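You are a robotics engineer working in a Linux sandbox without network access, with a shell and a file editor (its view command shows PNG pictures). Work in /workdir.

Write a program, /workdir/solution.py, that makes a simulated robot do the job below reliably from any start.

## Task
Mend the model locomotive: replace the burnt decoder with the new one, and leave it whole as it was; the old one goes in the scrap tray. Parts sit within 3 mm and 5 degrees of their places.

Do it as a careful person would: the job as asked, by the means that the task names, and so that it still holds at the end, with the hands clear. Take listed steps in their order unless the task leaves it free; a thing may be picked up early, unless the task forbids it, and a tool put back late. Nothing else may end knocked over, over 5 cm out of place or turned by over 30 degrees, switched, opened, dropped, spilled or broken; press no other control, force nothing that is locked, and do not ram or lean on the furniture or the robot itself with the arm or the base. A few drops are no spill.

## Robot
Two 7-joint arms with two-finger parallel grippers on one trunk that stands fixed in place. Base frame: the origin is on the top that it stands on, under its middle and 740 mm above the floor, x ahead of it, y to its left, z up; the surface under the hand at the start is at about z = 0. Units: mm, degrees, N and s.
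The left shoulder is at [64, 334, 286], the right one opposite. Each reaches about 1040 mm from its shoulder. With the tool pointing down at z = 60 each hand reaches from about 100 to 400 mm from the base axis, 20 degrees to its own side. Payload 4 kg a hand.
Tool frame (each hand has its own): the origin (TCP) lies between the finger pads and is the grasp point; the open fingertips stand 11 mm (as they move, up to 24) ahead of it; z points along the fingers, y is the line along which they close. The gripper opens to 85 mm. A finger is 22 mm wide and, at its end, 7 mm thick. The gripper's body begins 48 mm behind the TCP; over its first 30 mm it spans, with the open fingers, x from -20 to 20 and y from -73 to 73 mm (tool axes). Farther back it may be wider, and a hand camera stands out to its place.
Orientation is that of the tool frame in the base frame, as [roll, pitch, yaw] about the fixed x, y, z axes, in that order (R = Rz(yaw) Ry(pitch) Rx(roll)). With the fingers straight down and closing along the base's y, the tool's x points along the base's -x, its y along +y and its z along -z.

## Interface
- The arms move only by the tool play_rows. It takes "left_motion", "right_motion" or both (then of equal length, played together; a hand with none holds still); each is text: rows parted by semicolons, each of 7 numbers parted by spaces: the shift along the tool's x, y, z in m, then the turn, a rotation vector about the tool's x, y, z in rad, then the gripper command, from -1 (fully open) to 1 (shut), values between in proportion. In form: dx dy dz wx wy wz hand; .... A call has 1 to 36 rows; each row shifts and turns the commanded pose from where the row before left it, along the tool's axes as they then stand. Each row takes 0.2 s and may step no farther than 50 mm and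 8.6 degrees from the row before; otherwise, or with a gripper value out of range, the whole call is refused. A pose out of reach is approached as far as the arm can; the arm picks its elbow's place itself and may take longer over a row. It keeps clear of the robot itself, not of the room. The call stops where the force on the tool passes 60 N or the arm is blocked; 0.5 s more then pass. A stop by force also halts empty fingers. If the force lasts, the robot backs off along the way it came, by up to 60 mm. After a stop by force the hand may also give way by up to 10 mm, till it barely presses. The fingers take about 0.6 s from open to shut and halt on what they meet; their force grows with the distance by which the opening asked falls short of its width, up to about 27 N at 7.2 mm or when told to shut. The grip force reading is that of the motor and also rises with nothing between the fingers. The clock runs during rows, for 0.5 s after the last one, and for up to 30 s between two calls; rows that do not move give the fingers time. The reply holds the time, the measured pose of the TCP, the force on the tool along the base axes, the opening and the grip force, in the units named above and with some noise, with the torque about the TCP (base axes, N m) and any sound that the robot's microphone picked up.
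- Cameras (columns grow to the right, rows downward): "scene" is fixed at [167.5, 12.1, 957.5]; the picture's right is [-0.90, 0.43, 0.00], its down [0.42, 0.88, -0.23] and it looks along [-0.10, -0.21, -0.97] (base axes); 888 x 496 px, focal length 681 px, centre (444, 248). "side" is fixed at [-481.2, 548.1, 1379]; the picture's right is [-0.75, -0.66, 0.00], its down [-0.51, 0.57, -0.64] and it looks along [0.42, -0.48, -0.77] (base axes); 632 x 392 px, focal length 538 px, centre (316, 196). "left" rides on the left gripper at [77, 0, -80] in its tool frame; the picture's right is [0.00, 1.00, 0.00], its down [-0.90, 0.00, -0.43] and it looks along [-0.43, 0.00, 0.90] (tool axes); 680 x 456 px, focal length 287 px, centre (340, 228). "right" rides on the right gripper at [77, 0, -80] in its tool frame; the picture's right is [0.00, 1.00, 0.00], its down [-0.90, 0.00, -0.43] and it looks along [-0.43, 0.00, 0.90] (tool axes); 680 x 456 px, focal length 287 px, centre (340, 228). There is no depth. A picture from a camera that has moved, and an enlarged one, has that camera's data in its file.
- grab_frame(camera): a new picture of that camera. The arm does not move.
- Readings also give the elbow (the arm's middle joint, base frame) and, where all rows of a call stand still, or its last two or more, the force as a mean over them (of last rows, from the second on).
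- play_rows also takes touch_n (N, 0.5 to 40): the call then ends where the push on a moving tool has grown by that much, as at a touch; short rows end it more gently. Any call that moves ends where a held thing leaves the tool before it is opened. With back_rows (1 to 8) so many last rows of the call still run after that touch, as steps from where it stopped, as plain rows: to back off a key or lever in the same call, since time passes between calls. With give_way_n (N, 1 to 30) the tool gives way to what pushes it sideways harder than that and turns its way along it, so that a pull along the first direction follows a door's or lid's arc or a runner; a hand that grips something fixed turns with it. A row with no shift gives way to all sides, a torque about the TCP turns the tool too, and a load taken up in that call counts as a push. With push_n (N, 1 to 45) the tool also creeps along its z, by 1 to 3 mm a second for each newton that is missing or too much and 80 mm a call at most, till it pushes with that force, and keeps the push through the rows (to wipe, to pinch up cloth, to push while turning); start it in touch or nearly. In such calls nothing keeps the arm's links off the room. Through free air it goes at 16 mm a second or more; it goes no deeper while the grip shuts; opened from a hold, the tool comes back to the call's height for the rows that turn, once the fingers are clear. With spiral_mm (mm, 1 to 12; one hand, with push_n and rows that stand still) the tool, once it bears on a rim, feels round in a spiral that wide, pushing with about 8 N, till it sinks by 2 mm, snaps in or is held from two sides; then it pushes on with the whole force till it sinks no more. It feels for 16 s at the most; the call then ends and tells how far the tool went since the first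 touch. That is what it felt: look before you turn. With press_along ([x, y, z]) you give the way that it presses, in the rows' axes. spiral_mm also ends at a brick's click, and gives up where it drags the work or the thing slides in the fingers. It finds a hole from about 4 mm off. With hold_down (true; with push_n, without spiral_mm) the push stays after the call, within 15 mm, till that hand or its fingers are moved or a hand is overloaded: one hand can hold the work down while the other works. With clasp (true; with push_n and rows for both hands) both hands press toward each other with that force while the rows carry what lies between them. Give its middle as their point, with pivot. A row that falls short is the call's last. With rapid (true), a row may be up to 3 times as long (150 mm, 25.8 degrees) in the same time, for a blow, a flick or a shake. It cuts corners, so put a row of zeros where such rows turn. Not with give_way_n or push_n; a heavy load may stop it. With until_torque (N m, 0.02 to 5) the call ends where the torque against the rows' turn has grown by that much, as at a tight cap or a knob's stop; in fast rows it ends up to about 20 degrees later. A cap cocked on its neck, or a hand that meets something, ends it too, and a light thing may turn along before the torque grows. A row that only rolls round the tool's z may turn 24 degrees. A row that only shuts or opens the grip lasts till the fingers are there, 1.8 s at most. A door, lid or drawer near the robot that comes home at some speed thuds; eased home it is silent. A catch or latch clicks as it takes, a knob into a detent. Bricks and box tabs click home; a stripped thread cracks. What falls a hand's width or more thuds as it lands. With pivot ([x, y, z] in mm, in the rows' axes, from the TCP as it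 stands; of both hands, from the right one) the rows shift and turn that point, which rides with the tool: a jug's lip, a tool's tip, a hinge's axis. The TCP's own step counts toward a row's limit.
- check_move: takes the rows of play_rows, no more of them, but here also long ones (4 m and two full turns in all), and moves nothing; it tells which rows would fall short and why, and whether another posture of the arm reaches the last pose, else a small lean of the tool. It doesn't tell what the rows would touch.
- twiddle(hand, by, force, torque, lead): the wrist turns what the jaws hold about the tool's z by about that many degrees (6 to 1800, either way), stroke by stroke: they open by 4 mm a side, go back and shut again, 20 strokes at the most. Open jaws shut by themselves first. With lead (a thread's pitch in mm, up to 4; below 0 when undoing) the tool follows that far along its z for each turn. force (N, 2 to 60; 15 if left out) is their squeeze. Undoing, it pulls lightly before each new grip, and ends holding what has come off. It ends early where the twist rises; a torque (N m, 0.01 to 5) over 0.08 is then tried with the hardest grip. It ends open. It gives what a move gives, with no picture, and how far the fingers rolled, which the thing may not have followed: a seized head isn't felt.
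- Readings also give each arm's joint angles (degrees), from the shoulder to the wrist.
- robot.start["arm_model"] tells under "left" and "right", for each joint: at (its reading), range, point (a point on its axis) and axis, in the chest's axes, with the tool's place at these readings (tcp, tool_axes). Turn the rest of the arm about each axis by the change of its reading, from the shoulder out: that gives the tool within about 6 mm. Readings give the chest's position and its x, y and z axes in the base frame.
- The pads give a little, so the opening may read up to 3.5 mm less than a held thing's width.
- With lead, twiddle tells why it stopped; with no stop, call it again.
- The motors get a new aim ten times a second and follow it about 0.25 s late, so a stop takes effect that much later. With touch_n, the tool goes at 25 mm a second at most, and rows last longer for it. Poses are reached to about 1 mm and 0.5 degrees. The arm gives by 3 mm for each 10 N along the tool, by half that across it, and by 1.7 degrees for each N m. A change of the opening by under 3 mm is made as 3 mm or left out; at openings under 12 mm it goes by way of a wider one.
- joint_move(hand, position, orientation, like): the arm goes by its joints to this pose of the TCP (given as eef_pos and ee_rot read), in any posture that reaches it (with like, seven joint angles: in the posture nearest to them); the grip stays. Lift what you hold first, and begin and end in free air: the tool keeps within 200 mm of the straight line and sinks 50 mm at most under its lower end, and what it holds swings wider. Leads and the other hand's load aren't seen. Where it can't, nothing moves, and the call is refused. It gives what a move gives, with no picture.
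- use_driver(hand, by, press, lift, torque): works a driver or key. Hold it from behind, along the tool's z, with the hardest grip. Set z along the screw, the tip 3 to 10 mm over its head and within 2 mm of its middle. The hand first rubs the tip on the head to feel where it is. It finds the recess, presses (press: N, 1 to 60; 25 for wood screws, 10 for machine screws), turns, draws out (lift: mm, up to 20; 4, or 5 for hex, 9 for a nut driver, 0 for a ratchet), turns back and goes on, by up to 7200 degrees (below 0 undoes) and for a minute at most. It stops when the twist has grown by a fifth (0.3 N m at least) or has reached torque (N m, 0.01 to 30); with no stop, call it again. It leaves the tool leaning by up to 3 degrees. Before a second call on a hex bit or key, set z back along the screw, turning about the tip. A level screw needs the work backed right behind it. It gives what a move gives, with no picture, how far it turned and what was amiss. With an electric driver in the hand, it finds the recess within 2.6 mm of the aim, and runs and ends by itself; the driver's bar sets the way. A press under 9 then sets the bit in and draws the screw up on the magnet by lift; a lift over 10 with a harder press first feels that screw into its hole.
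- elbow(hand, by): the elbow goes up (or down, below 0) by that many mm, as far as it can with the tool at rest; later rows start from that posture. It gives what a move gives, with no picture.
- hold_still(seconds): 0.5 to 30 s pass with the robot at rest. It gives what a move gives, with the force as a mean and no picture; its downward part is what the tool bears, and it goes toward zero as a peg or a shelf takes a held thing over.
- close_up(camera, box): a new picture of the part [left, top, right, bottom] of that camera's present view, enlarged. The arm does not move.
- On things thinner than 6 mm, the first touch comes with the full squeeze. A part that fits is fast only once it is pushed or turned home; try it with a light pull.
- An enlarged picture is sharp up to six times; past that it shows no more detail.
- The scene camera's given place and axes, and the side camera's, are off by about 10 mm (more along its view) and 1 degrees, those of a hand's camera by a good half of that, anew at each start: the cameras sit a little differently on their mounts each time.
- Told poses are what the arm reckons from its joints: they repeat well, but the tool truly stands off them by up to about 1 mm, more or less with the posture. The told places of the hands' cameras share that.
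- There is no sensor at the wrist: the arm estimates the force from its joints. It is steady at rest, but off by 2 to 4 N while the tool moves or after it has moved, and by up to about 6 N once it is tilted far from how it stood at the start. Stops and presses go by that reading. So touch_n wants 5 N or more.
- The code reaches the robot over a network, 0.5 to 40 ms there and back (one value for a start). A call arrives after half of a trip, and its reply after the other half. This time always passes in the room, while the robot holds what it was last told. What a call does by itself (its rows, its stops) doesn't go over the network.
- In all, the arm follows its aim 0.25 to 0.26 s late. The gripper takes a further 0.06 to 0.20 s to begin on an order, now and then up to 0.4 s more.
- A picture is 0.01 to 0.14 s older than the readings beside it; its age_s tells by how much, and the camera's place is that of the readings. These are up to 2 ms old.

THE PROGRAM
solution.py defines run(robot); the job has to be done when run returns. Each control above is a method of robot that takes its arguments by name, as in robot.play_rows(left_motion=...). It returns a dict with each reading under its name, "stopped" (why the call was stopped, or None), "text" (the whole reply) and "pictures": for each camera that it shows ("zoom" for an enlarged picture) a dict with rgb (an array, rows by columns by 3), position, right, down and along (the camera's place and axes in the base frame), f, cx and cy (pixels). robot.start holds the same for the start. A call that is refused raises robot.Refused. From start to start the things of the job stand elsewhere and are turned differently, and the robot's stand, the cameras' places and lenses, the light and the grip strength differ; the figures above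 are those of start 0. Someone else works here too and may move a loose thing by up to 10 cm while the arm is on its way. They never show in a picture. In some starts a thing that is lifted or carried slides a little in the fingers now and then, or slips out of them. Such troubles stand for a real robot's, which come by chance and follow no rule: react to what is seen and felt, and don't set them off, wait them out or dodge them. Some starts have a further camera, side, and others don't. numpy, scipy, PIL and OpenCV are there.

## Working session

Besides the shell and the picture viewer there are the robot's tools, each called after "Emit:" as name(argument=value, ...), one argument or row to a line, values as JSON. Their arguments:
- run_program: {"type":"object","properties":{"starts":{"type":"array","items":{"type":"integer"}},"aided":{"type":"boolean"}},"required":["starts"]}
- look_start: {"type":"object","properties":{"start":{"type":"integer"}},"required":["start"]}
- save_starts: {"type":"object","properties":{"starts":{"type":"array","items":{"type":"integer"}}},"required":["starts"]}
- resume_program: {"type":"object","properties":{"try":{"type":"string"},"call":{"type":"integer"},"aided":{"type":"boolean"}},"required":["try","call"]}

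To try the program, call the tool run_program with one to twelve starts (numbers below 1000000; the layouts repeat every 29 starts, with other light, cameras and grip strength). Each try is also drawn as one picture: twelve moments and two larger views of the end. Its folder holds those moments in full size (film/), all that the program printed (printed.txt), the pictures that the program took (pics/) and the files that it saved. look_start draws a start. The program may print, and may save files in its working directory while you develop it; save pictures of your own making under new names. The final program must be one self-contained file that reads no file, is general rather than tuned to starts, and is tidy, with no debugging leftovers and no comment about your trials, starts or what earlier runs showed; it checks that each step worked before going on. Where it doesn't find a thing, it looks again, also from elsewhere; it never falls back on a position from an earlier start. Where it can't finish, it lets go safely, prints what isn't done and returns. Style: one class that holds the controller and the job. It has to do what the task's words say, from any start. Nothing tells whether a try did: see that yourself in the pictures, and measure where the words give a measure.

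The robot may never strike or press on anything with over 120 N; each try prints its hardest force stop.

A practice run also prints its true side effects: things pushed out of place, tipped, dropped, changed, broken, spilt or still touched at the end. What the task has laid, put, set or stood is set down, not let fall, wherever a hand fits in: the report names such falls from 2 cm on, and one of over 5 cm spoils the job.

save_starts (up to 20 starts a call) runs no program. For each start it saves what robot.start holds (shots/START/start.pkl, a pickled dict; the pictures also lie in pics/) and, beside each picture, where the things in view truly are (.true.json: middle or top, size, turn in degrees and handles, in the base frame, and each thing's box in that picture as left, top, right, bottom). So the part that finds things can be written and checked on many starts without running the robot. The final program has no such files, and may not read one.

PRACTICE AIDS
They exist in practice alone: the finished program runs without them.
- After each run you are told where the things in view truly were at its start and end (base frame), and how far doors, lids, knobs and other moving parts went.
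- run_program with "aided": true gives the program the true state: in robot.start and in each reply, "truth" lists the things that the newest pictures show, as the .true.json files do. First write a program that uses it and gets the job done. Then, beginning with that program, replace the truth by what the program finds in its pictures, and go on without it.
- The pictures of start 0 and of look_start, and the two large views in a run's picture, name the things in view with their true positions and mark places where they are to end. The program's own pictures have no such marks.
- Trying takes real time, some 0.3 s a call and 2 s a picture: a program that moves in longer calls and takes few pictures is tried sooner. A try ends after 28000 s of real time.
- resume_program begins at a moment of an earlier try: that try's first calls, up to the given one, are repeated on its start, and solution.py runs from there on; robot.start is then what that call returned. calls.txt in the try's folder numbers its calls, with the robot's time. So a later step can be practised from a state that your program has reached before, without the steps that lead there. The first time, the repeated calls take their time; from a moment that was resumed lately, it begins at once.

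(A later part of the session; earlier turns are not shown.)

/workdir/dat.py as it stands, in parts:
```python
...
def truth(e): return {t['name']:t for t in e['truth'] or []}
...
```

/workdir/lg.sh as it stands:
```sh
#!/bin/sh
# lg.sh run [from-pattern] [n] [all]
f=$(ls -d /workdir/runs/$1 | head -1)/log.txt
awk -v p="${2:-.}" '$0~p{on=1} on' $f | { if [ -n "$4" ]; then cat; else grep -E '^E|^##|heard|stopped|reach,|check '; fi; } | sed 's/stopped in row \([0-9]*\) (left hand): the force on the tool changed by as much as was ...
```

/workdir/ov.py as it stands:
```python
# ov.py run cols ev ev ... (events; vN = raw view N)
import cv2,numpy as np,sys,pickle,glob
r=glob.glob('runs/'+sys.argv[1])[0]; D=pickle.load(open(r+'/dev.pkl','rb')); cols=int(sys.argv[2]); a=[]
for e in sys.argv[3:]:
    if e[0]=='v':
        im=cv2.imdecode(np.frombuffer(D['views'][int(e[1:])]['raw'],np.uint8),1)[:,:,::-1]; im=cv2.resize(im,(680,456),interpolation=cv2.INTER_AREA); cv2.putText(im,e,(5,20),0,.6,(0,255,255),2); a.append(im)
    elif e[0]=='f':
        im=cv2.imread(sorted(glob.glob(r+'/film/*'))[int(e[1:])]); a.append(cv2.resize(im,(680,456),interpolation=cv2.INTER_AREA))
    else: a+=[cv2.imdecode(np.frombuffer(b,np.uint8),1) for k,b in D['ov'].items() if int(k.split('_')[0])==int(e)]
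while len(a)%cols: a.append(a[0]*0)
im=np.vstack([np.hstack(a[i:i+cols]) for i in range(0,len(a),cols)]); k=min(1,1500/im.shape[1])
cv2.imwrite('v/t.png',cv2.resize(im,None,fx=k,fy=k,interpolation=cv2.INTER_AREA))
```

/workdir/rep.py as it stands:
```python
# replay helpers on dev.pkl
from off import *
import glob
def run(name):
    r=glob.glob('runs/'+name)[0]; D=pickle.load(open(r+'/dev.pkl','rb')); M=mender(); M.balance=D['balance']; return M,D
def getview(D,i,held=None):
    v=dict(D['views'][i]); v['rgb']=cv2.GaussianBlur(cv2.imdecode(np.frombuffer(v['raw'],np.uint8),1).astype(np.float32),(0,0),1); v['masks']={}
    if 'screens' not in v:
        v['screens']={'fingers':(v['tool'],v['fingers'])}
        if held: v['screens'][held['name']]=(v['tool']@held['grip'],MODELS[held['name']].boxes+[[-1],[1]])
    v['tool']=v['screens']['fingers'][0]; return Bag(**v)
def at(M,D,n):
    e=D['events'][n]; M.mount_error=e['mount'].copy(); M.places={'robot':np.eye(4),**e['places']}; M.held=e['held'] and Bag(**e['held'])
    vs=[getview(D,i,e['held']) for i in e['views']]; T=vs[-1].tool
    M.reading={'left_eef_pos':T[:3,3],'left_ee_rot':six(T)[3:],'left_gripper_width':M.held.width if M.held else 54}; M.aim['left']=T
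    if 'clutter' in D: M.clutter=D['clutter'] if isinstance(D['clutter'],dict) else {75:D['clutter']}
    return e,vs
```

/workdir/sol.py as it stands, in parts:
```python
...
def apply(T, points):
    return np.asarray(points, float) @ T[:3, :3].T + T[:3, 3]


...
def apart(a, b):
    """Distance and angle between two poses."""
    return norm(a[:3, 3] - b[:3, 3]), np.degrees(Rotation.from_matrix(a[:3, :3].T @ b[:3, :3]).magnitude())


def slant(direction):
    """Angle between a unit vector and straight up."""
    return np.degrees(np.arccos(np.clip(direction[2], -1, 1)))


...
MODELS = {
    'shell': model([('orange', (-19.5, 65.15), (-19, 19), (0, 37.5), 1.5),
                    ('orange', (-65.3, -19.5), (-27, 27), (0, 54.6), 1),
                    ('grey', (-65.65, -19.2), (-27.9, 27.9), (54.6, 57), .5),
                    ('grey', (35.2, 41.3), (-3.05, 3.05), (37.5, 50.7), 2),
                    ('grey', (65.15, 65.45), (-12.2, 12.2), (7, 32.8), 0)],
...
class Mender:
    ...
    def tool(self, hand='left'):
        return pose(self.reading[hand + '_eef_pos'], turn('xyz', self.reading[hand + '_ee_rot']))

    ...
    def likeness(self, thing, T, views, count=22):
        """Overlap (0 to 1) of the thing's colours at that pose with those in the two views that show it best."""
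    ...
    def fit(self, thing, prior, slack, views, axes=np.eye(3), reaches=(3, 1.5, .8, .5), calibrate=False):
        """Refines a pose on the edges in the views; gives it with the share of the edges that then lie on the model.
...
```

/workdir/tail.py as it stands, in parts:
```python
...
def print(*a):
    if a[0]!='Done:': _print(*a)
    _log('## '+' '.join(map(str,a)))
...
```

```bash
cd /workdir; free -m; cat /sys/fs/cgroup/memory.max /sys/fs/cgroup/memory.events 2>/dev/null; df -h /workdir | tail -1; ls runs/029_start8 runs/029_start2 2>&1; cat runs/029_start8/printed.txt; tail -2 runs/029_start8/calls.txt; echo; ./lg.sh '029*12' 'Done: putting the burnt' 45; grep -B2 'Setback: the arm' runs/029_start12/log.txt | cut -c1-250
```

```text
               total        used        free      shared  buff/cache   available
Mem:            3984         370        3412          13         427        3614
Swap:              0           0           0
/dev/vda        252G  4.7G   77G   6% /
runs/029_start2:
pics
printed.txt
solution.py

runs/029_start8:
calls.txt
film
film.png
pics
printed.txt
solution.py
152 192.9 s play_rows
153 195.2 s close_up

## Done: putting the burnt in the scrap tray
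E21 search new [200.8 -91.6 10.9 -1.0 -1.2 -51.3] v[21, 22] like 0.81 cpu 4 tr[202, -92, 10] y-51.0 t0
## pick new w30 tool [203 -89 36 -179 -11 -141]
E22 track new [200.5 -91.5 11.0 -1.3 -1.0 -51.8] v[23] share 0.90 tr[202, -92, 10] y-51.0 t0
E23 track new [200.8 -91.3 10.3 -1.5 -0.9 -51.8] v[24] share 0.96 tr[202, -92, 10] y-51.0 t0
E24 grip new [205.1 -87.7 36.6 -1.0 -1.7 -52.8] v[25] in hand [-7.6 0.5 27.9 10.5 0.4 -88.7] tr[205, -89, 39] y-52.0 t2
## Setback: the new has slid in the fingers
E25 search new [229.6 -35.7 10.5 0.8 -0.3 -57.4] v[26, 27] like 0.88 cpu 4 tr[231, -36, 10] y-58.0 t0
## pick new w18 tool [229 -36 33 -179 -0 -57]
E26 track new [229.7 -35.7 10.4 0.5 0.1 -57.4] v[28] share 0.99 tr[231, -36, 10] y-58.0 t0
E27 track new [229.8 -36.0 11.0 0.3 -0.2 -57.4] v[29] share 0.91 tr[231, -36, 10] y-58.0 t0
E28 grip new [228.5 -35.9 39.6 0.4 0.4 -56.8] v[30] in hand [-0.3 0.8 24.0 0.0 -0.6 -0.5] tr[230, -37, 40] y-57.0 t1
E29 board chassis [178.4 -219.1 50.1 0.0 0.1 -89.6] v[31] share 0.99 tr[179, -220, 46] y-90.0 t0
E30 grip new [177.5 -224.1 125.4 -0.5 -0.7 -89.3] v[32] in hand [0.5 0.7 23.3 -0.0 -0.5 -0.5] tr[178, -224, 125] y-90.0 t1
E31 grip new [178.0 -239.6 92.6 -0.2 0.1 -89.7] v[33] in hand [0.5 0.7 23.3 -0.3 -0.6 -0.6] tr[179, -240, 92] y-90.0 t0
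171   t300 p11 [179.3 -239.3 93.6] [-179.9 -0.5 -90.2] F[0.4 0.1 1.8] w18.0 T6 TOUCH row 9
172   t305 p3 [179.0 -238.2 87.6] [-179.7 -1.0 -90.1] F[0.1 -0.8 1.3] w18.0  the left tool went since the first touch: [-0.1, 0.9, -5.8] | heard: snap | stopped in row 3 (left
E32 search new [178.3 -239.2 64.2 -0.6 -0.3 -89.2] v[34, 35] like 0.89 cpu 4 tr[179, -240, 64] y-90.0 t0
E33 board chassis [178.5 -219.2 50.7 -0.0 -0.2 -89.9] v[34, 35] share 0.92 tr[179, -220, 46] y-90.0 t0
## Done: plugging the new in
E34 search shell [142.1 27.5 0.6 1.0 0.1 0.2] v[36, 37] like 0.91 cpu 4 tr[143, 26, 29] y0.0 t0
## pick shell w38 tool [145 27 27 -179 0 0]
E35 track shell [142.5 27.3 0.8 0.4 0.1 0.3] v[38] share 0.84 tr[143, 26, 29] y0.0 t0
E36 track shell [142.6 26.6 1.0 0.2 0.1 0.5] v[39] share 0.90 tr[143, 26, 29] y0.0 t0
E37 grip shell [142.3 26.0 30.9 0.2 0.2 0.6] v[40] in hand [-3.3 0.2 26.8 -0.0 -0.2 0.1] tr[143, 25, 59] y0.0 t0
E38 board chassis [178.9 -219.5 50.0 -0.0 0.1 -89.7] v[41] share 1.00 tr[179, -220, 46] y-90.0 t0
E39 grip shell [177.6 -148.5 111.1 0.1 -0.3 -89.9] v[42] in hand [-2.2 0.5 26.9 -0.0 -0.2 0.2] tr[178, -148, 139] y-90.0 t1
E40 grip shell [177.9 -219.7 83.3 -0.0 1.8 -89.1] v[43] in hand [-2.9 1.4 24.6 -0.0 -1.9 -0.6] tr[179, -220, 109] y-90.0 t0
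219   t378 p13 [179.7 -221.5 80.8] [180.0 -1.7 -90.3] F[-0.1 -0.5 2.4] w38.1 T6 TOUCH row 13
E41 board chassis [178.7 -218.6 49.2 -0.0 0.2 -89.7] v[44] share 1.00 tr[179, -219, 46] y-90.0 t0
E42 grip shell [177.0 -145.6 103.0 -0.4 -0.8 -89.8] v[45] in hand [-2.0 0.7 26.8 -0.1 -1.3 -0.5] tr[178, -145, 131] y-90.0 t1
E43 grip shell [176.5 -216.4 74.2 -0.3 0.1 -89.4] v[46] in hand [-2.3 0.8 26.9 0.2 -1.3 -0.4] tr[178, -216, 102] y-90.0 t0
E44 grip shell [176.6 -216.7 74.6 -0.3 0.1 -89.4] v[47] in hand [-2.4 0.8 26.8 0.2 -1.3 -0.4] tr[178, -217, 103] y-90.0 t0
## Setback: the arm fell short of its aim
E45 search shell [140.6 29.6 0.2 1.3 -0.1 -0.4] v[48, 49] like 0.92 cpu 4 tr[142, 28, 29] y-1.0 t0
## pick shell w38 tool [144 29 27 -179 -0 -0]
E46 track shell [141.0 29.0 0.7 0.6 -0.0 -0.2] v[50] share 0.83 tr[142, 28, 29] y-1.0 t0
E47 track shell [141.0 28.9 0.9 0.3 0.1 -0.3] v[51] share 0.87 tr[142, 28, 29] y-1.0 t0
E48 grip shell [141.1 28.1 31.2 0.3 0.8 -0.1] v[52] in hand [-2.7 0.0 26.6 -0.1 -0.4 -0.2] tr[142, 27, 59] y0.0 t0
E49 board chassis [178.9 -218.4 50.0 -0.0 0.1 -89.8] v[53] share 1.00 tr[179, -219, 46] y-90.0 t0
E50 grip shell [176.3 -148.6 110.5 -0.2 0.2 -89.6] v[54] in hand [-1.7 0.8 26.5 -0.2 -0.3 -0.3] tr[177, -148, 139] y-90.0 t0
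E51 grip shell [177.5 -219.0 80.9 -0.3 -0.0 -89.9] v[55] in hand [-1.7 1.1 26.7 -0.4 -0.1 -0.5] tr[179, -219, 109] y-90.0 t0
277   t491 p13 [179.3 -220.6 78] [-179.9 0.0 -90.4] F[-1.0 7.6 23.3] w38.1 T30 heard: snap
E52 search shell [178.6 -218.6 51.1 0.4 0.2 -89.9] v[56, 57] like 0.92 cpu 2 tr[180, -219, 79] y-90.0 t0
## Done: putting the shell back on
235   t418 p2 [177.3 -219.0 85.6] [179.6 -0.8 -89.8] F[0.0 -0.3 3.6] w38.1  
236   t419 p2 [180.3 -219.6 85.5] [179.5 -1.2 -89.8] F[0.0 -1.1 0.4] w38.1  
## Setback: the arm fell short of its aim
```

```bash
cd /workdir && ./lg.sh '029*start6' 'Done: putting the burnt' 22; echo; ./lg.sh '029*start4' '.' 200 | grep -B2 -A6 'Setback' | cut -c1-160
```

```text
## Done: putting the burnt in the scrap tray
E21 search new [40.6 -240.7 8.7 -0.8 0.8 47.2] v[21] like 0.80 cpu 2 tr[41, -241, 10] y47.0 t0
## pick new w30 tool [38 -238 30 -179 11 137]
E22 track new [42.9 -241.8 9.7 0.0 0.2 46.7] v[22] share 0.90 tr[41, -241, 10] y47.0 t0
E23 track new [43.0 -241.8 10.0 1.7 0.2 46.7] v[23] share 1.00 tr[41, -241, 10] y47.0 t0
E24 grip new [43.8 -242.1 38.7 2.9 0.3 47] v[24] in hand [-0.2 0.2 23.4 12.0 -0.0 89.8] tr[42, -241, 39] y47.0 t1
121   check row 1 (row 1: the arm would meet the other arm; short by 59.0 mm and 0.0 degrees ALT
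122   check row 1 (row 1: the arm would meet the other arm; short by 59.0 mm and 0.0 degrees ALT
   ... 26 checks
## Setback: there is no room for the new
E25 search new [89.5 -210.8 10.6 0.6 0.4 -45.2] v[25, 26] like 0.85 cpu 4 tr[89, -211, 10] y-46.0 t0
## pick new w30 tool [92 -209 32 -180 9 45]
E26 track new [88.8 -211.5 9.8 -0.2 0.2 -45.3] v[27] share 0.99 tr[89, -211, 10] y-46.0 t0
E27 track new [88.6 -211.7 9.8 0.8 0.4 -45.4] v[28] share 0.90 tr[89, -211, 10] y-46.0 t0
E28 grip new [88.8 -212.5 39.0 1.7 0.1 -45] v[29] in hand [0.7 0.7 23.2 10.9 -0.4 89.5] tr[89, -211, 40] y-45.0 t0
E29 board chassis [181.1 -220.0 51.7 -0.5 -0.2 -90] v[30] share 0.99 tr[180, -220, 46] y-90.0 t0
E30 grip new [163.5 -238.9 127.5 0.3 -0.5 -90] v[31] in hand [0.5 0.4 22.7 10.9 -0.2 89.7] tr[165, -239, 128] y-90.0 t1
E31 grip new [180.6 -239.7 95.4 -0.2 -0.6 -89.8] v[32] in hand [0.7 0.3 23.2 10.8 -0.2 89.4] tr[181, -240, 96] y-90.0 t2
191   t277 p11 [185.2 -239.6 93.1] [179.1 11.0 -0.5] F[0.5 1.2 2.3] w30.1 T6 TOUCH row 11
192   t282 p3 [182.5 -239.4 86] [179.3 10.7 -0.8] F[0.3 -0.3 4.4] w30.1  the left tool went since the first touch: [-2.7, 0.2, -7.1] | heard: snap | stopped in row 3 (left han
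E32 search new [180.5 -240.2 65.3 -2.2 -0.5 -90.4] v[33, 34] like 0.90 cpu 5 tr[180, -240, 64] y-91.0 t1
E33 board chassis [180.8 -220.1 51.6 -0.1 -0.7 -90.8] v[33, 34] share 0.94 tr[180, -220, 46] y-91.0 t0

E25 grip new [281.1 -276.2 40.2 -0.9 -0.2 179] v[26] in hand [-0.7 1.2 23.0 -1.0 -0.3 0.3] tr[280, -277, 40] y179.0 t1
125   t169 p20 [269.7 -271.9 97.7] [-179.8 -0.6 -170.9] F[0.3 -0.1 -0.3] w0.0  stopped in row 4 (left hand): the held thing left the tool
## Setback: stopped in row 4 (left hand): the held thing left the tool
E26 search new [280.1 -276.8 9.3 2.3 2.6 -179.6] v[27, 28, 29] like 0.76 cpu 6 tr[280, -276, 10] y179.0 t0
E27 search new [279.8 -275.9 11.5 -0.4 -0.1 179.3] v[30, 31] like 0.90 cpu 37 tr[280, -276, 10] y179.0 t0
## pick new w18 tool [280 -276 34 180 -0 179]
E28 track new [280.1 -275.8 10.1 -0.5 -0.4 179.6] v[32] share 1.00 tr[280, -276, 10] y179.0 t0
E29 track new [280.3 -276.1 10.1 -0.4 -0.5 179.2] v[33] share 0.94 tr[280, -276, 10] y179.0 t0
E30 grip new [280.0 -275.7 40.5 -0.9 -0.2 178.6] v[34] in hand [0.1 0.8 22.0 -0.5 -0.2 0.5] tr[279, -276, 41] y179.0 t1
--
E39 grip shell [144.8 28.2 30.3 -0.2 -0.1 -0.5] v[44] in hand [-2.8 -0.5 26.3 -0.2 0.2 -0.2] tr[144, 28, 59] y0.0 t0
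209   t334 p22 [153.4 -4.7 149.2] [180.0 -0.4 -16.8] F[0.0 0.6 -0.1] w0.0  heard: thud | stopped in row 7 (left hand): the held thing left the tool
## Setback: stopped in row 7 (left hand): the held thing left the tool
E40 search shell [138.9 -0.3 -1.0 -0.7 -0.4 -0.7] v[45, 46, 47] like 0.86 cpu 12 tr[138, -1, 29] y0.0 t0
E41 search shell [138.8 0.1 0.5 0.5 -0.1 -0.7] v[48, 49] like 0.91 cpu 4 tr[138, -1, 29] y0.0 t0
## pick shell w55 tool [98 0 52 -180 10 -1]
E42 track shell [138.3 -0.2 0.3 0.1 -0.1 -0.6] v[50] share 0.96 tr[138, -1, 29] y0.0 t0
E43 track shell [137.8 -0.2 0.0 -0.0 -0.1 -0.5] v[51] share 0.91 tr[138, -1, 29] y0.0 t0
E44 grip shell [137.8 0.8 29.8 -0.0 0.0 -1.1] v[52] in hand [48.7 -0.2 43.1 -0.1 10.0 0.4] tr[138, 0, 58] y-1.0 t0
```

```bash
cd /workdir && sed -n '/^E39/,/^E45/p' runs/029_start12/log.txt | cut -c1-260 | sed 's/; the commanded.*//'; python ov.py 029_start12 2 39 40 43 51
```

```text
E39 grip shell [177.6 -148.5 111.1 0.1 -0.3 -89.9] v[42] in hand [-2.2 0.5 26.9 -0.0 -0.2 0.2] truth [178.0, -148.0, 139.0] y-90.0 t1
215   t369 p8 [179.3 -222.5 107.9] [-180.0 -0.1 -89.7] F[0.0 0.6 0.9] w38.1  
E40 grip shell [177.9 -219.7 83.3 -0.0 1.8 -89.1] v[43] in hand [-2.9 1.4 24.6 -0.0 -1.9 -0.6] truth [179.0, -220.0, 109.0] y-90.0 t0
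217   t374 p6 [180.5 -222.3 87.6] [-179.9 -2.0 -90.1] F[0.6 -1.1 0.0] w38.1  
218   t375 p2 [180.5 -221.4 87.4] [-180.0 -2.0 -90.1] F[0.8 -1.1 0.3] w38.1  
219   t378 p13 [179.7 -221.5 80.8] [180.0 -1.7 -90.3] F[-0.1 -0.5 2.4] w38.1 T6 stopped in row 13 (left hand): the force on the tool changed by as much as was asked
220   t396 p3 [179.5 -221.2 79.2] [179.9 -1.7 -89.4] F[2.3 -1.4 7.9] w38.1  the left tool went since the first touch: [-0.5, 0.4, -0.7]
221   t398 p6 [179.1 -219.8 80.9] [179.7 -2.3 -90.3] F[1.6 -2.7 -0.1] w38.1  
223   t401 p9 [177.8 -146.7 129.9] [179.7 -2.1 -90.3] F[0.3 -0.8 1.1] w38.1  
E41 board chassis [178.7 -218.6 49.2 -0.0 0.2 -89.7] v[44] share 1.00 truth [179.0, -219.0, 46.0] y-90.0 t0
E42 grip shell [177.0 -145.6 103.0 -0.4 -0.8 -89.8] v[45] in hand [-2.0 0.7 26.8 -0.1 -1.3 -0.5] truth [178.0, -145.0, 131.0] y-90.0 t1
227   t406 p8 [177.5 -218.2 101.1] [179.5 -1.2 -89.8] F[0.6 -0.9 0.8] w38.1  
E43 grip shell [176.5 -216.4 74.2 -0.3 0.1 -89.4] v[46] in hand [-2.3 0.8 26.9 0.2 -1.3 -0.4] truth [178.0, -216.0, 102.0] y-90.0 t0
230   t410 p7 [177.6 -218.6 101.5] [179.5 -1.2 -89.8] F[-0.1 -1.2 0.6] w38.1  
E44 grip shell [176.6 -216.7 74.6 -0.3 0.1 -89.4] v[47] in hand [-2.4 0.8 26.8 0.2 -1.3 -0.4] truth [178.0, -217.0, 103.0] y-90.0 t0
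233   t415 p7 [177.3 -218.6 101.1] [179.5 -1.2 -89.8] F[0.3 -1.2 0.2] w38.1  
234   t417 p5 [177.1 -219.0 85.4] [179.8 -0.8 -89.8] F[1.1 -0.3 4.8] w38.1  
235   t418 p2 [177.3 -219.0 85.6] [179.6 -0.8 -89.8] F[0.0 -0.3 3.6] w38.1  
236   t419 p2 [180.3 -219.6 85.5] [179.5 -1.2 -89.8] F[0.0 -1.1 0.4] w38.1  
## Setback: the arm fell short of its aim
237   t420 p2 [180.2 -219.7 85.7] [179.5 -1.2 -89.8] F[0.1 -1.1 0.4] w38.1  
240   t429 p23 [146.0 29.3 93.5] [-180.0 -1.3 -0.5] F[0.3 -0.4 0.3] w38.1  
241   t435 p24 [144.6 28.5 27.6] [-180.0 -1.3 -0.6] F[-1.0 -1.4 1.5] w38.1 T10 
242   t436 p1 [144.5 28.9 27.4] [-179.9 -1.1 -0.5] F[0.0 -0.2 1.0] w44.9  
243   t438 p5 [145.4 28.4 71.7] [179.8 -1.2 -0.5] F[-1.3 -1.3 -0.4] w44.9  
244   t439 p1 [145.4 28.6 71.3] [179.9 -1.2 -0.5] F[-1.5 -0.9 0.0] w53.9  
247   t442 p5 [150.5 27.6 148.6] [180.0 -0.2 -0.5] F[0.0 -1.1 0.5] w53.9  
251   t446 p14 [150.3 27.2 148.1] [-180.0 0.1 -90.4] F[-0.2 0.3 0.0] w53.9  
E45 search shell [140.6 29.6 0.2 1.3 -0.1 -0.4] v[48, 49] like 0.92 cpu 4 truth [142.0, 28.0, 29.0] y-1.0 t0
```

View /workdir/v/t.png

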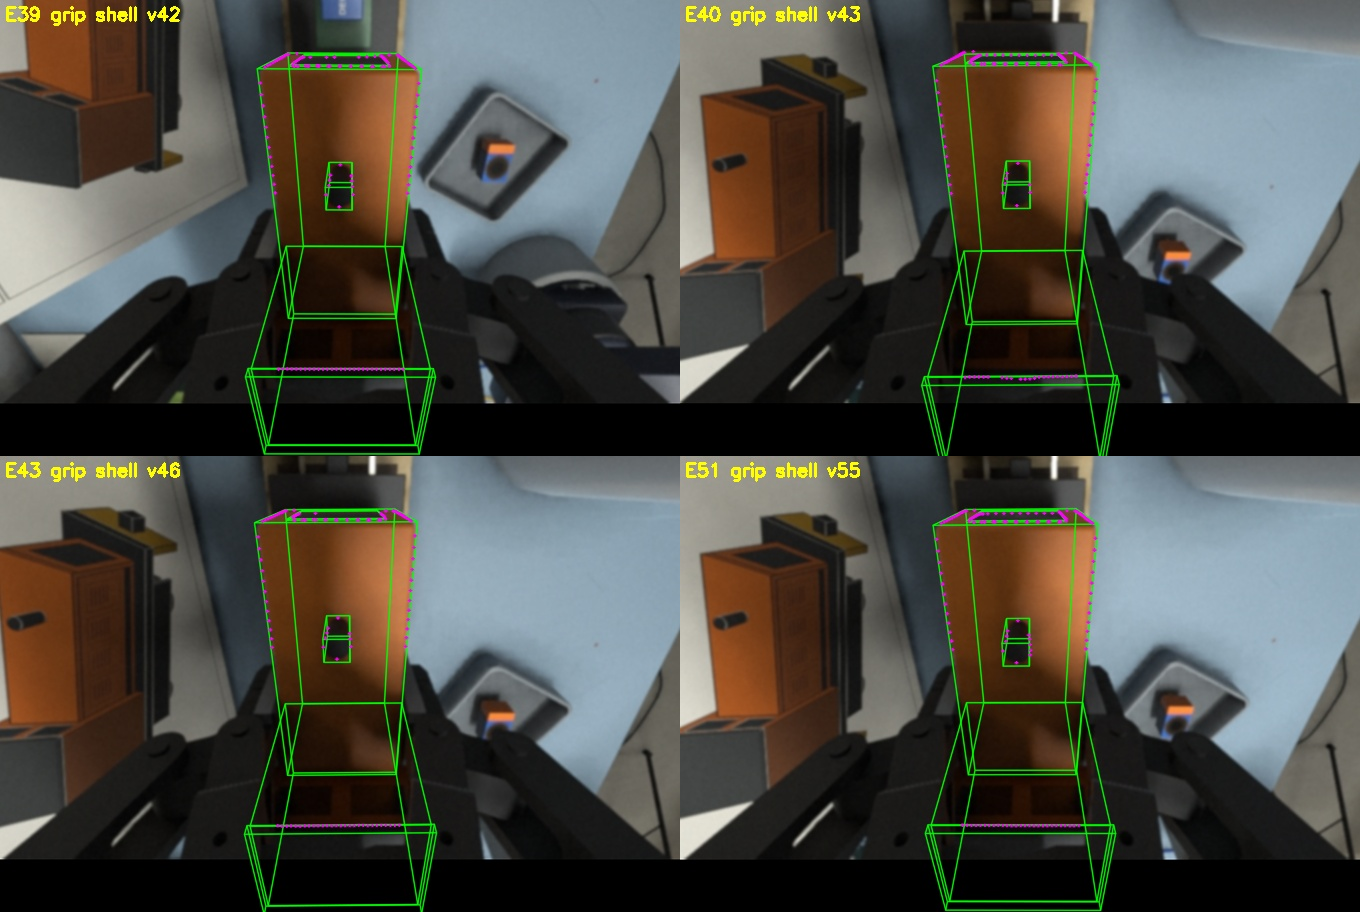

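```bash
cd /workdir && cat > t27.py <<'EOF'
from rep import *
import sys
for r in sys.argv[1:]:
  for rr in sorted(glob.glob('runs/'+r)):
    try: M,D=run(rr[5:])
    except Exception: continue
    last=None
    for n,e in enumerate(D['events']):
        if e['what']=='track': last=None
        if e['what']!='grip': continue
        if last is not None and e['name']=='shell':
            e,vs=at(M,D,n); tool=vs[-1].tool; thing=MODELS[e['name']]; axes=tool[:3,:3]; prior=tool@last
            a=M.fit(thing,prior,[.05]*6,vs,axes,(.8,)); b=M.fit(thing,e['T'],[.05]*6,vs,axes,(.8,))
            d=apart(prior,e['T']); t=vs[-1].truth.get('locomotive shell')
            if max(d)>.8: print(rr[5:],n,'moved %.1f %.1f'%d,'old %.2f+%.2f new %.2f+%.2f'%(M.likeness(thing,prior,vs,40),a[1],M.likeness(thing,e['T'],vs,40),b[1]),'| z old %.1f new %.1f true %s tilt old %.1f new %.1f true %s'%(apply(prior,[0,0,28.5])[2],apply(e['T'],[0,0,28.5])[2],t['centre'][2],slant(prior[:3,2]),slant(e['T'][:3,2]),t['tilt']))
        last=e['held']['grip']
EOF
python t27.py '026*' '028*' '029*'
```

```text
026_start1 12 moved 1.1 0.1 old 0.90+0.36 new 0.91+0.86 | z old 62.4 new 62.8 true 63.0 tilt old 0.1 new 0.2 true 0
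026_start1 35 moved 7.7 5.5 old 0.81+0.49 new 0.88+0.99 | z old 139.5 new 132.2 true 132.0 tilt old 0.4 new 5.8 true 6
026_start13 12 moved 1.0 0.3 old 0.88+0.26 new 0.91+0.99 | z old 63.2 new 63.4 true 63.0 tilt old 0.2 new 0.4 true 0
026_start13 35 moved 1.4 0.5 old 0.88+0.33 new 0.91+0.83 | z old 140.9 new 141.0 true 141.0 tilt old 0.5 new 0.9 true 1
026_start14 53 moved 11.7 17.6 old 0.52+0.12 new 0.74+0.72 | z old 64.6 new 51.9 true 50.0 tilt old 0.1 new 17.7 true 20
026_start14 59 moved 9.3 30.0 old 0.42+0.08 new 0.74+0.57 | z old 139.0 new 129.1 true 122.0 tilt old 0.5 new 30.5 true 38
026_start14 65 moved 2.2 2.9 old 0.86+0.69 new 0.84+0.79 | z old 63.1 new 65.2 true 62.0 tilt old 0.5 new 2.5 true 0
026_start16 12 moved 1.4 0.2 old 0.85+0.41 new 0.88+0.85 | z old 62.5 new 62.2 true 62.0 tilt old 0.1 new 0.3 true 0
026_start16 40 moved 1.5 0.3 old 0.84+0.43 new 0.90+0.94 | z old 139.5 new 139.8 true 140.0 tilt old 0.4 new 0.2 true 1
026_start3 12 moved 1.4 0.3 old 0.81+0.45 new 0.84+0.93 | z old 63.8 new 64.0 true 64.0 tilt old 0.3 new 0.3 true 0
026_start3 35 moved 0.9 0.2 old 0.83+0.56 new 0.85+0.92 | z old 139.2 new 139.2 true 140.0 tilt old 0.7 new 0.9 true 1
026_start5 35 moved 1.0 0.1 old 0.87+0.65 new 0.87+0.92 | z old 62.7 new 62.9 true 63.0 tilt old 0.3 new 0.4 true 0
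026_start5 41 moved 1.1 0.7 old 0.81+0.48 new 0.83+0.85 | z old 138.3 new 137.6 true 138.0 tilt old 0.7 new 1.1 true 1
026_start7 12 moved 0.9 0.8 old 0.86+0.70 new 0.87+0.67 | z old 63.5 new 63.8 true 63.0 tilt old 0.1 new 0.9 true 0
026_start9 12 moved 1.0 0.5 old 0.89+0.58 new 0.89+1.00 | z old 63.5 new 63.4 true 61.0 tilt old 0.3 new 0.6 true 2
028_start11 12 moved 1.6 0.8 old 0.89+0.26 new 0.89+0.99 | z old 63.3 new 62.8 true 61.0 tilt old 0.1 new 0.9 true 2
028_start11 41 moved 1.7 0.3 old 0.86+0.26 new 0.91+0.96 | z old 139.1 new 139.4 true 139.0 tilt old 0.3 new 0.3 true 0
028_start14 12 moved 2.5 2.8 old 0.81+0.41 new 0.84+1.00 | z old 61.7 new 59.3 true 56.0 tilt old 0.1 new 2.9 true 5
028_start14 15 moved 0.8 0.1 old 0.83+0.98 new 0.84+0.99 | z old 33.9 new 33.1 true 31.0 tilt old 0.3 new 0.3 true 2
028_start20 12 moved 0.5 1.0 old 0.88+0.72 new 0.88+0.83 | z old 62.8 new 63.2 true 61.0 tilt old 0.1 new 0.9 true 2
028_start24 12 moved 1.2 0.2 old 0.85+0.37 new 0.87+0.86 | z old 63.1 new 63.5 true 63.0 tilt old 0.1 new 0.1 true 0
028_start24 36 moved 1.2 0.2 old 0.84+0.40 new 0.85+0.94 | z old 139.9 new 139.7 true 140.0 tilt old 0.4 new 0.4 true 0
028_start26 12 moved 0.9 0.2 old 0.91+0.51 new 0.92+0.95 | z old 62.7 new 62.7 true 63.0 tilt old 0.1 new 0.3 true 0
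028_start27 12 moved 0.9 0.3 old 0.85+0.48 new 0.87+0.92 | z old 62.7 new 62.5 true 62.0 tilt old 0.3 new 0.2 true 0
028_start27 36 moved 3.4 2.7 old 0.80+0.22 new 0.84+1.00 | z old 139.2 new 135.9 true 133.0 tilt old 0.3 new 2.8 true 4
028_start27 37 moved 3.7 2.9 old 0.80+0.48 new 0.84+0.94 | z old 108.3 new 104.7 true 102.0 tilt old 0.2 new 2.9 true 5
028_start9 12 moved 1.6 0.5 old 0.90+0.29 new 0.90+0.96 | z old 63.6 new 63.5 true 63.0 tilt old 0.1 new 0.4 true 0
028_start9 36 moved 1.4 0.3 old 0.87+0.35 new 0.90+0.94 | z old 139.1 new 139.1 true 139.0 tilt old 0.1 new 0.2 true 0
029_start0 12 moved 1.5 1.7 old 0.85+0.28 new 0.86+0.92 | z old 63.1 new 61.9 true 59.0 tilt old 0.3 new 1.6 true 3
029_start0 39 moved 4.1 2.7 old 0.82+0.36 new 0.87+0.98 | z old 139.1 new 135.1 true 135.0 tilt old 0.3 new 3.0 true 3
029_start12 12 moved 1.4 0.4 old 0.87+0.18 new 0.89+0.90 | z old 63.9 new 64.2 true 63.0 tilt old 0.2 new 0.4 true 0
029_start12 39 moved 1.2 0.0 old 0.90+0.46 new 0.89+0.88 | z old 139.6 new 139.6 true 139.0 tilt old 0.3 new 0.3 true 1
029_start12 40 moved 2.5 1.9 old 0.89+0.85 new 0.88+0.88 | z old 109.5 new 111.7 true 109.0 tilt old 0.1 new 1.8 true 0
029_start12 42 moved 2.4 0.7 old 0.89+0.56 new 0.90+0.86 | z old 133.7 new 131.5 true 131.0 tilt old 0.4 new 0.9 true 1
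029_start12 50 moved 1.3 0.2 old 0.90+0.53 new 0.90+0.85 | z old 138.9 new 139.0 true 139.0 tilt old 0.3 new 0.3 true 0
029_start21 12 moved 1.3 0.6 old 0.86+0.41 new 0.91+0.87 | z old 63.4 new 63.8 true 63.0 tilt old 0.1 new 0.5 true 0
029_start21 38 moved 1.4 0.3 old 0.87+0.29 new 0.91+0.90 | z old 139.2 new 139.2 true 139.0 tilt old 0.4 new 0.1 true 0
029_start22 12 moved 2.2 0.5 old 0.88+0.20 new 0.92+0.97 | z old 63.1 new 64.1 true 63.0 tilt old 0.1 new 0.5 true 0
029_start22 40 moved 1.8 0.0 old 0.90+0.31 new 0.92+0.91 | z old 138.3 new 138.1 true 138.0 tilt old 0.4 new 0.4 true 0
029_start23 12 moved 1.3 0.3 old 0.86+0.41 new 0.89+0.90 | z old 62.8 new 62.6 true 62.0 tilt old 0.2 new 0.2 true 0
029_start25 12 moved 1.8 0.4 old 0.83+0.32 new 0.86+0.93 | z old 63.3 new 63.8 true 63.0 tilt old 0.0 new 0.4 true 0
029_start25 36 moved 0.9 0.2 old 0.85+0.71 new 0.84+0.96 | z old 140.5 new 140.6 true 140.0 tilt old 0.3 new 0.4 true 1
029_start4 12 moved 0.9 0.1 old 0.88+0.70 new 0.88+0.99 | z old 62.9 new 62.6 true 63.0 tilt old 0.2 new 0.1 true 0
029_start4 52 moved 1.4 0.3 old 0.83+0.37 new 0.85+0.94 | z old 140.7 new 140.6 true 141.0 tilt old 0.9 new 0.7 true 1
029_start6 39 moved 1.6 0.1 old 0.84+0.45 new 0.88+0.88 | z old 139.5 new 139.1 true 139.0 tilt old 0.8 new 0.7 true 1
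```

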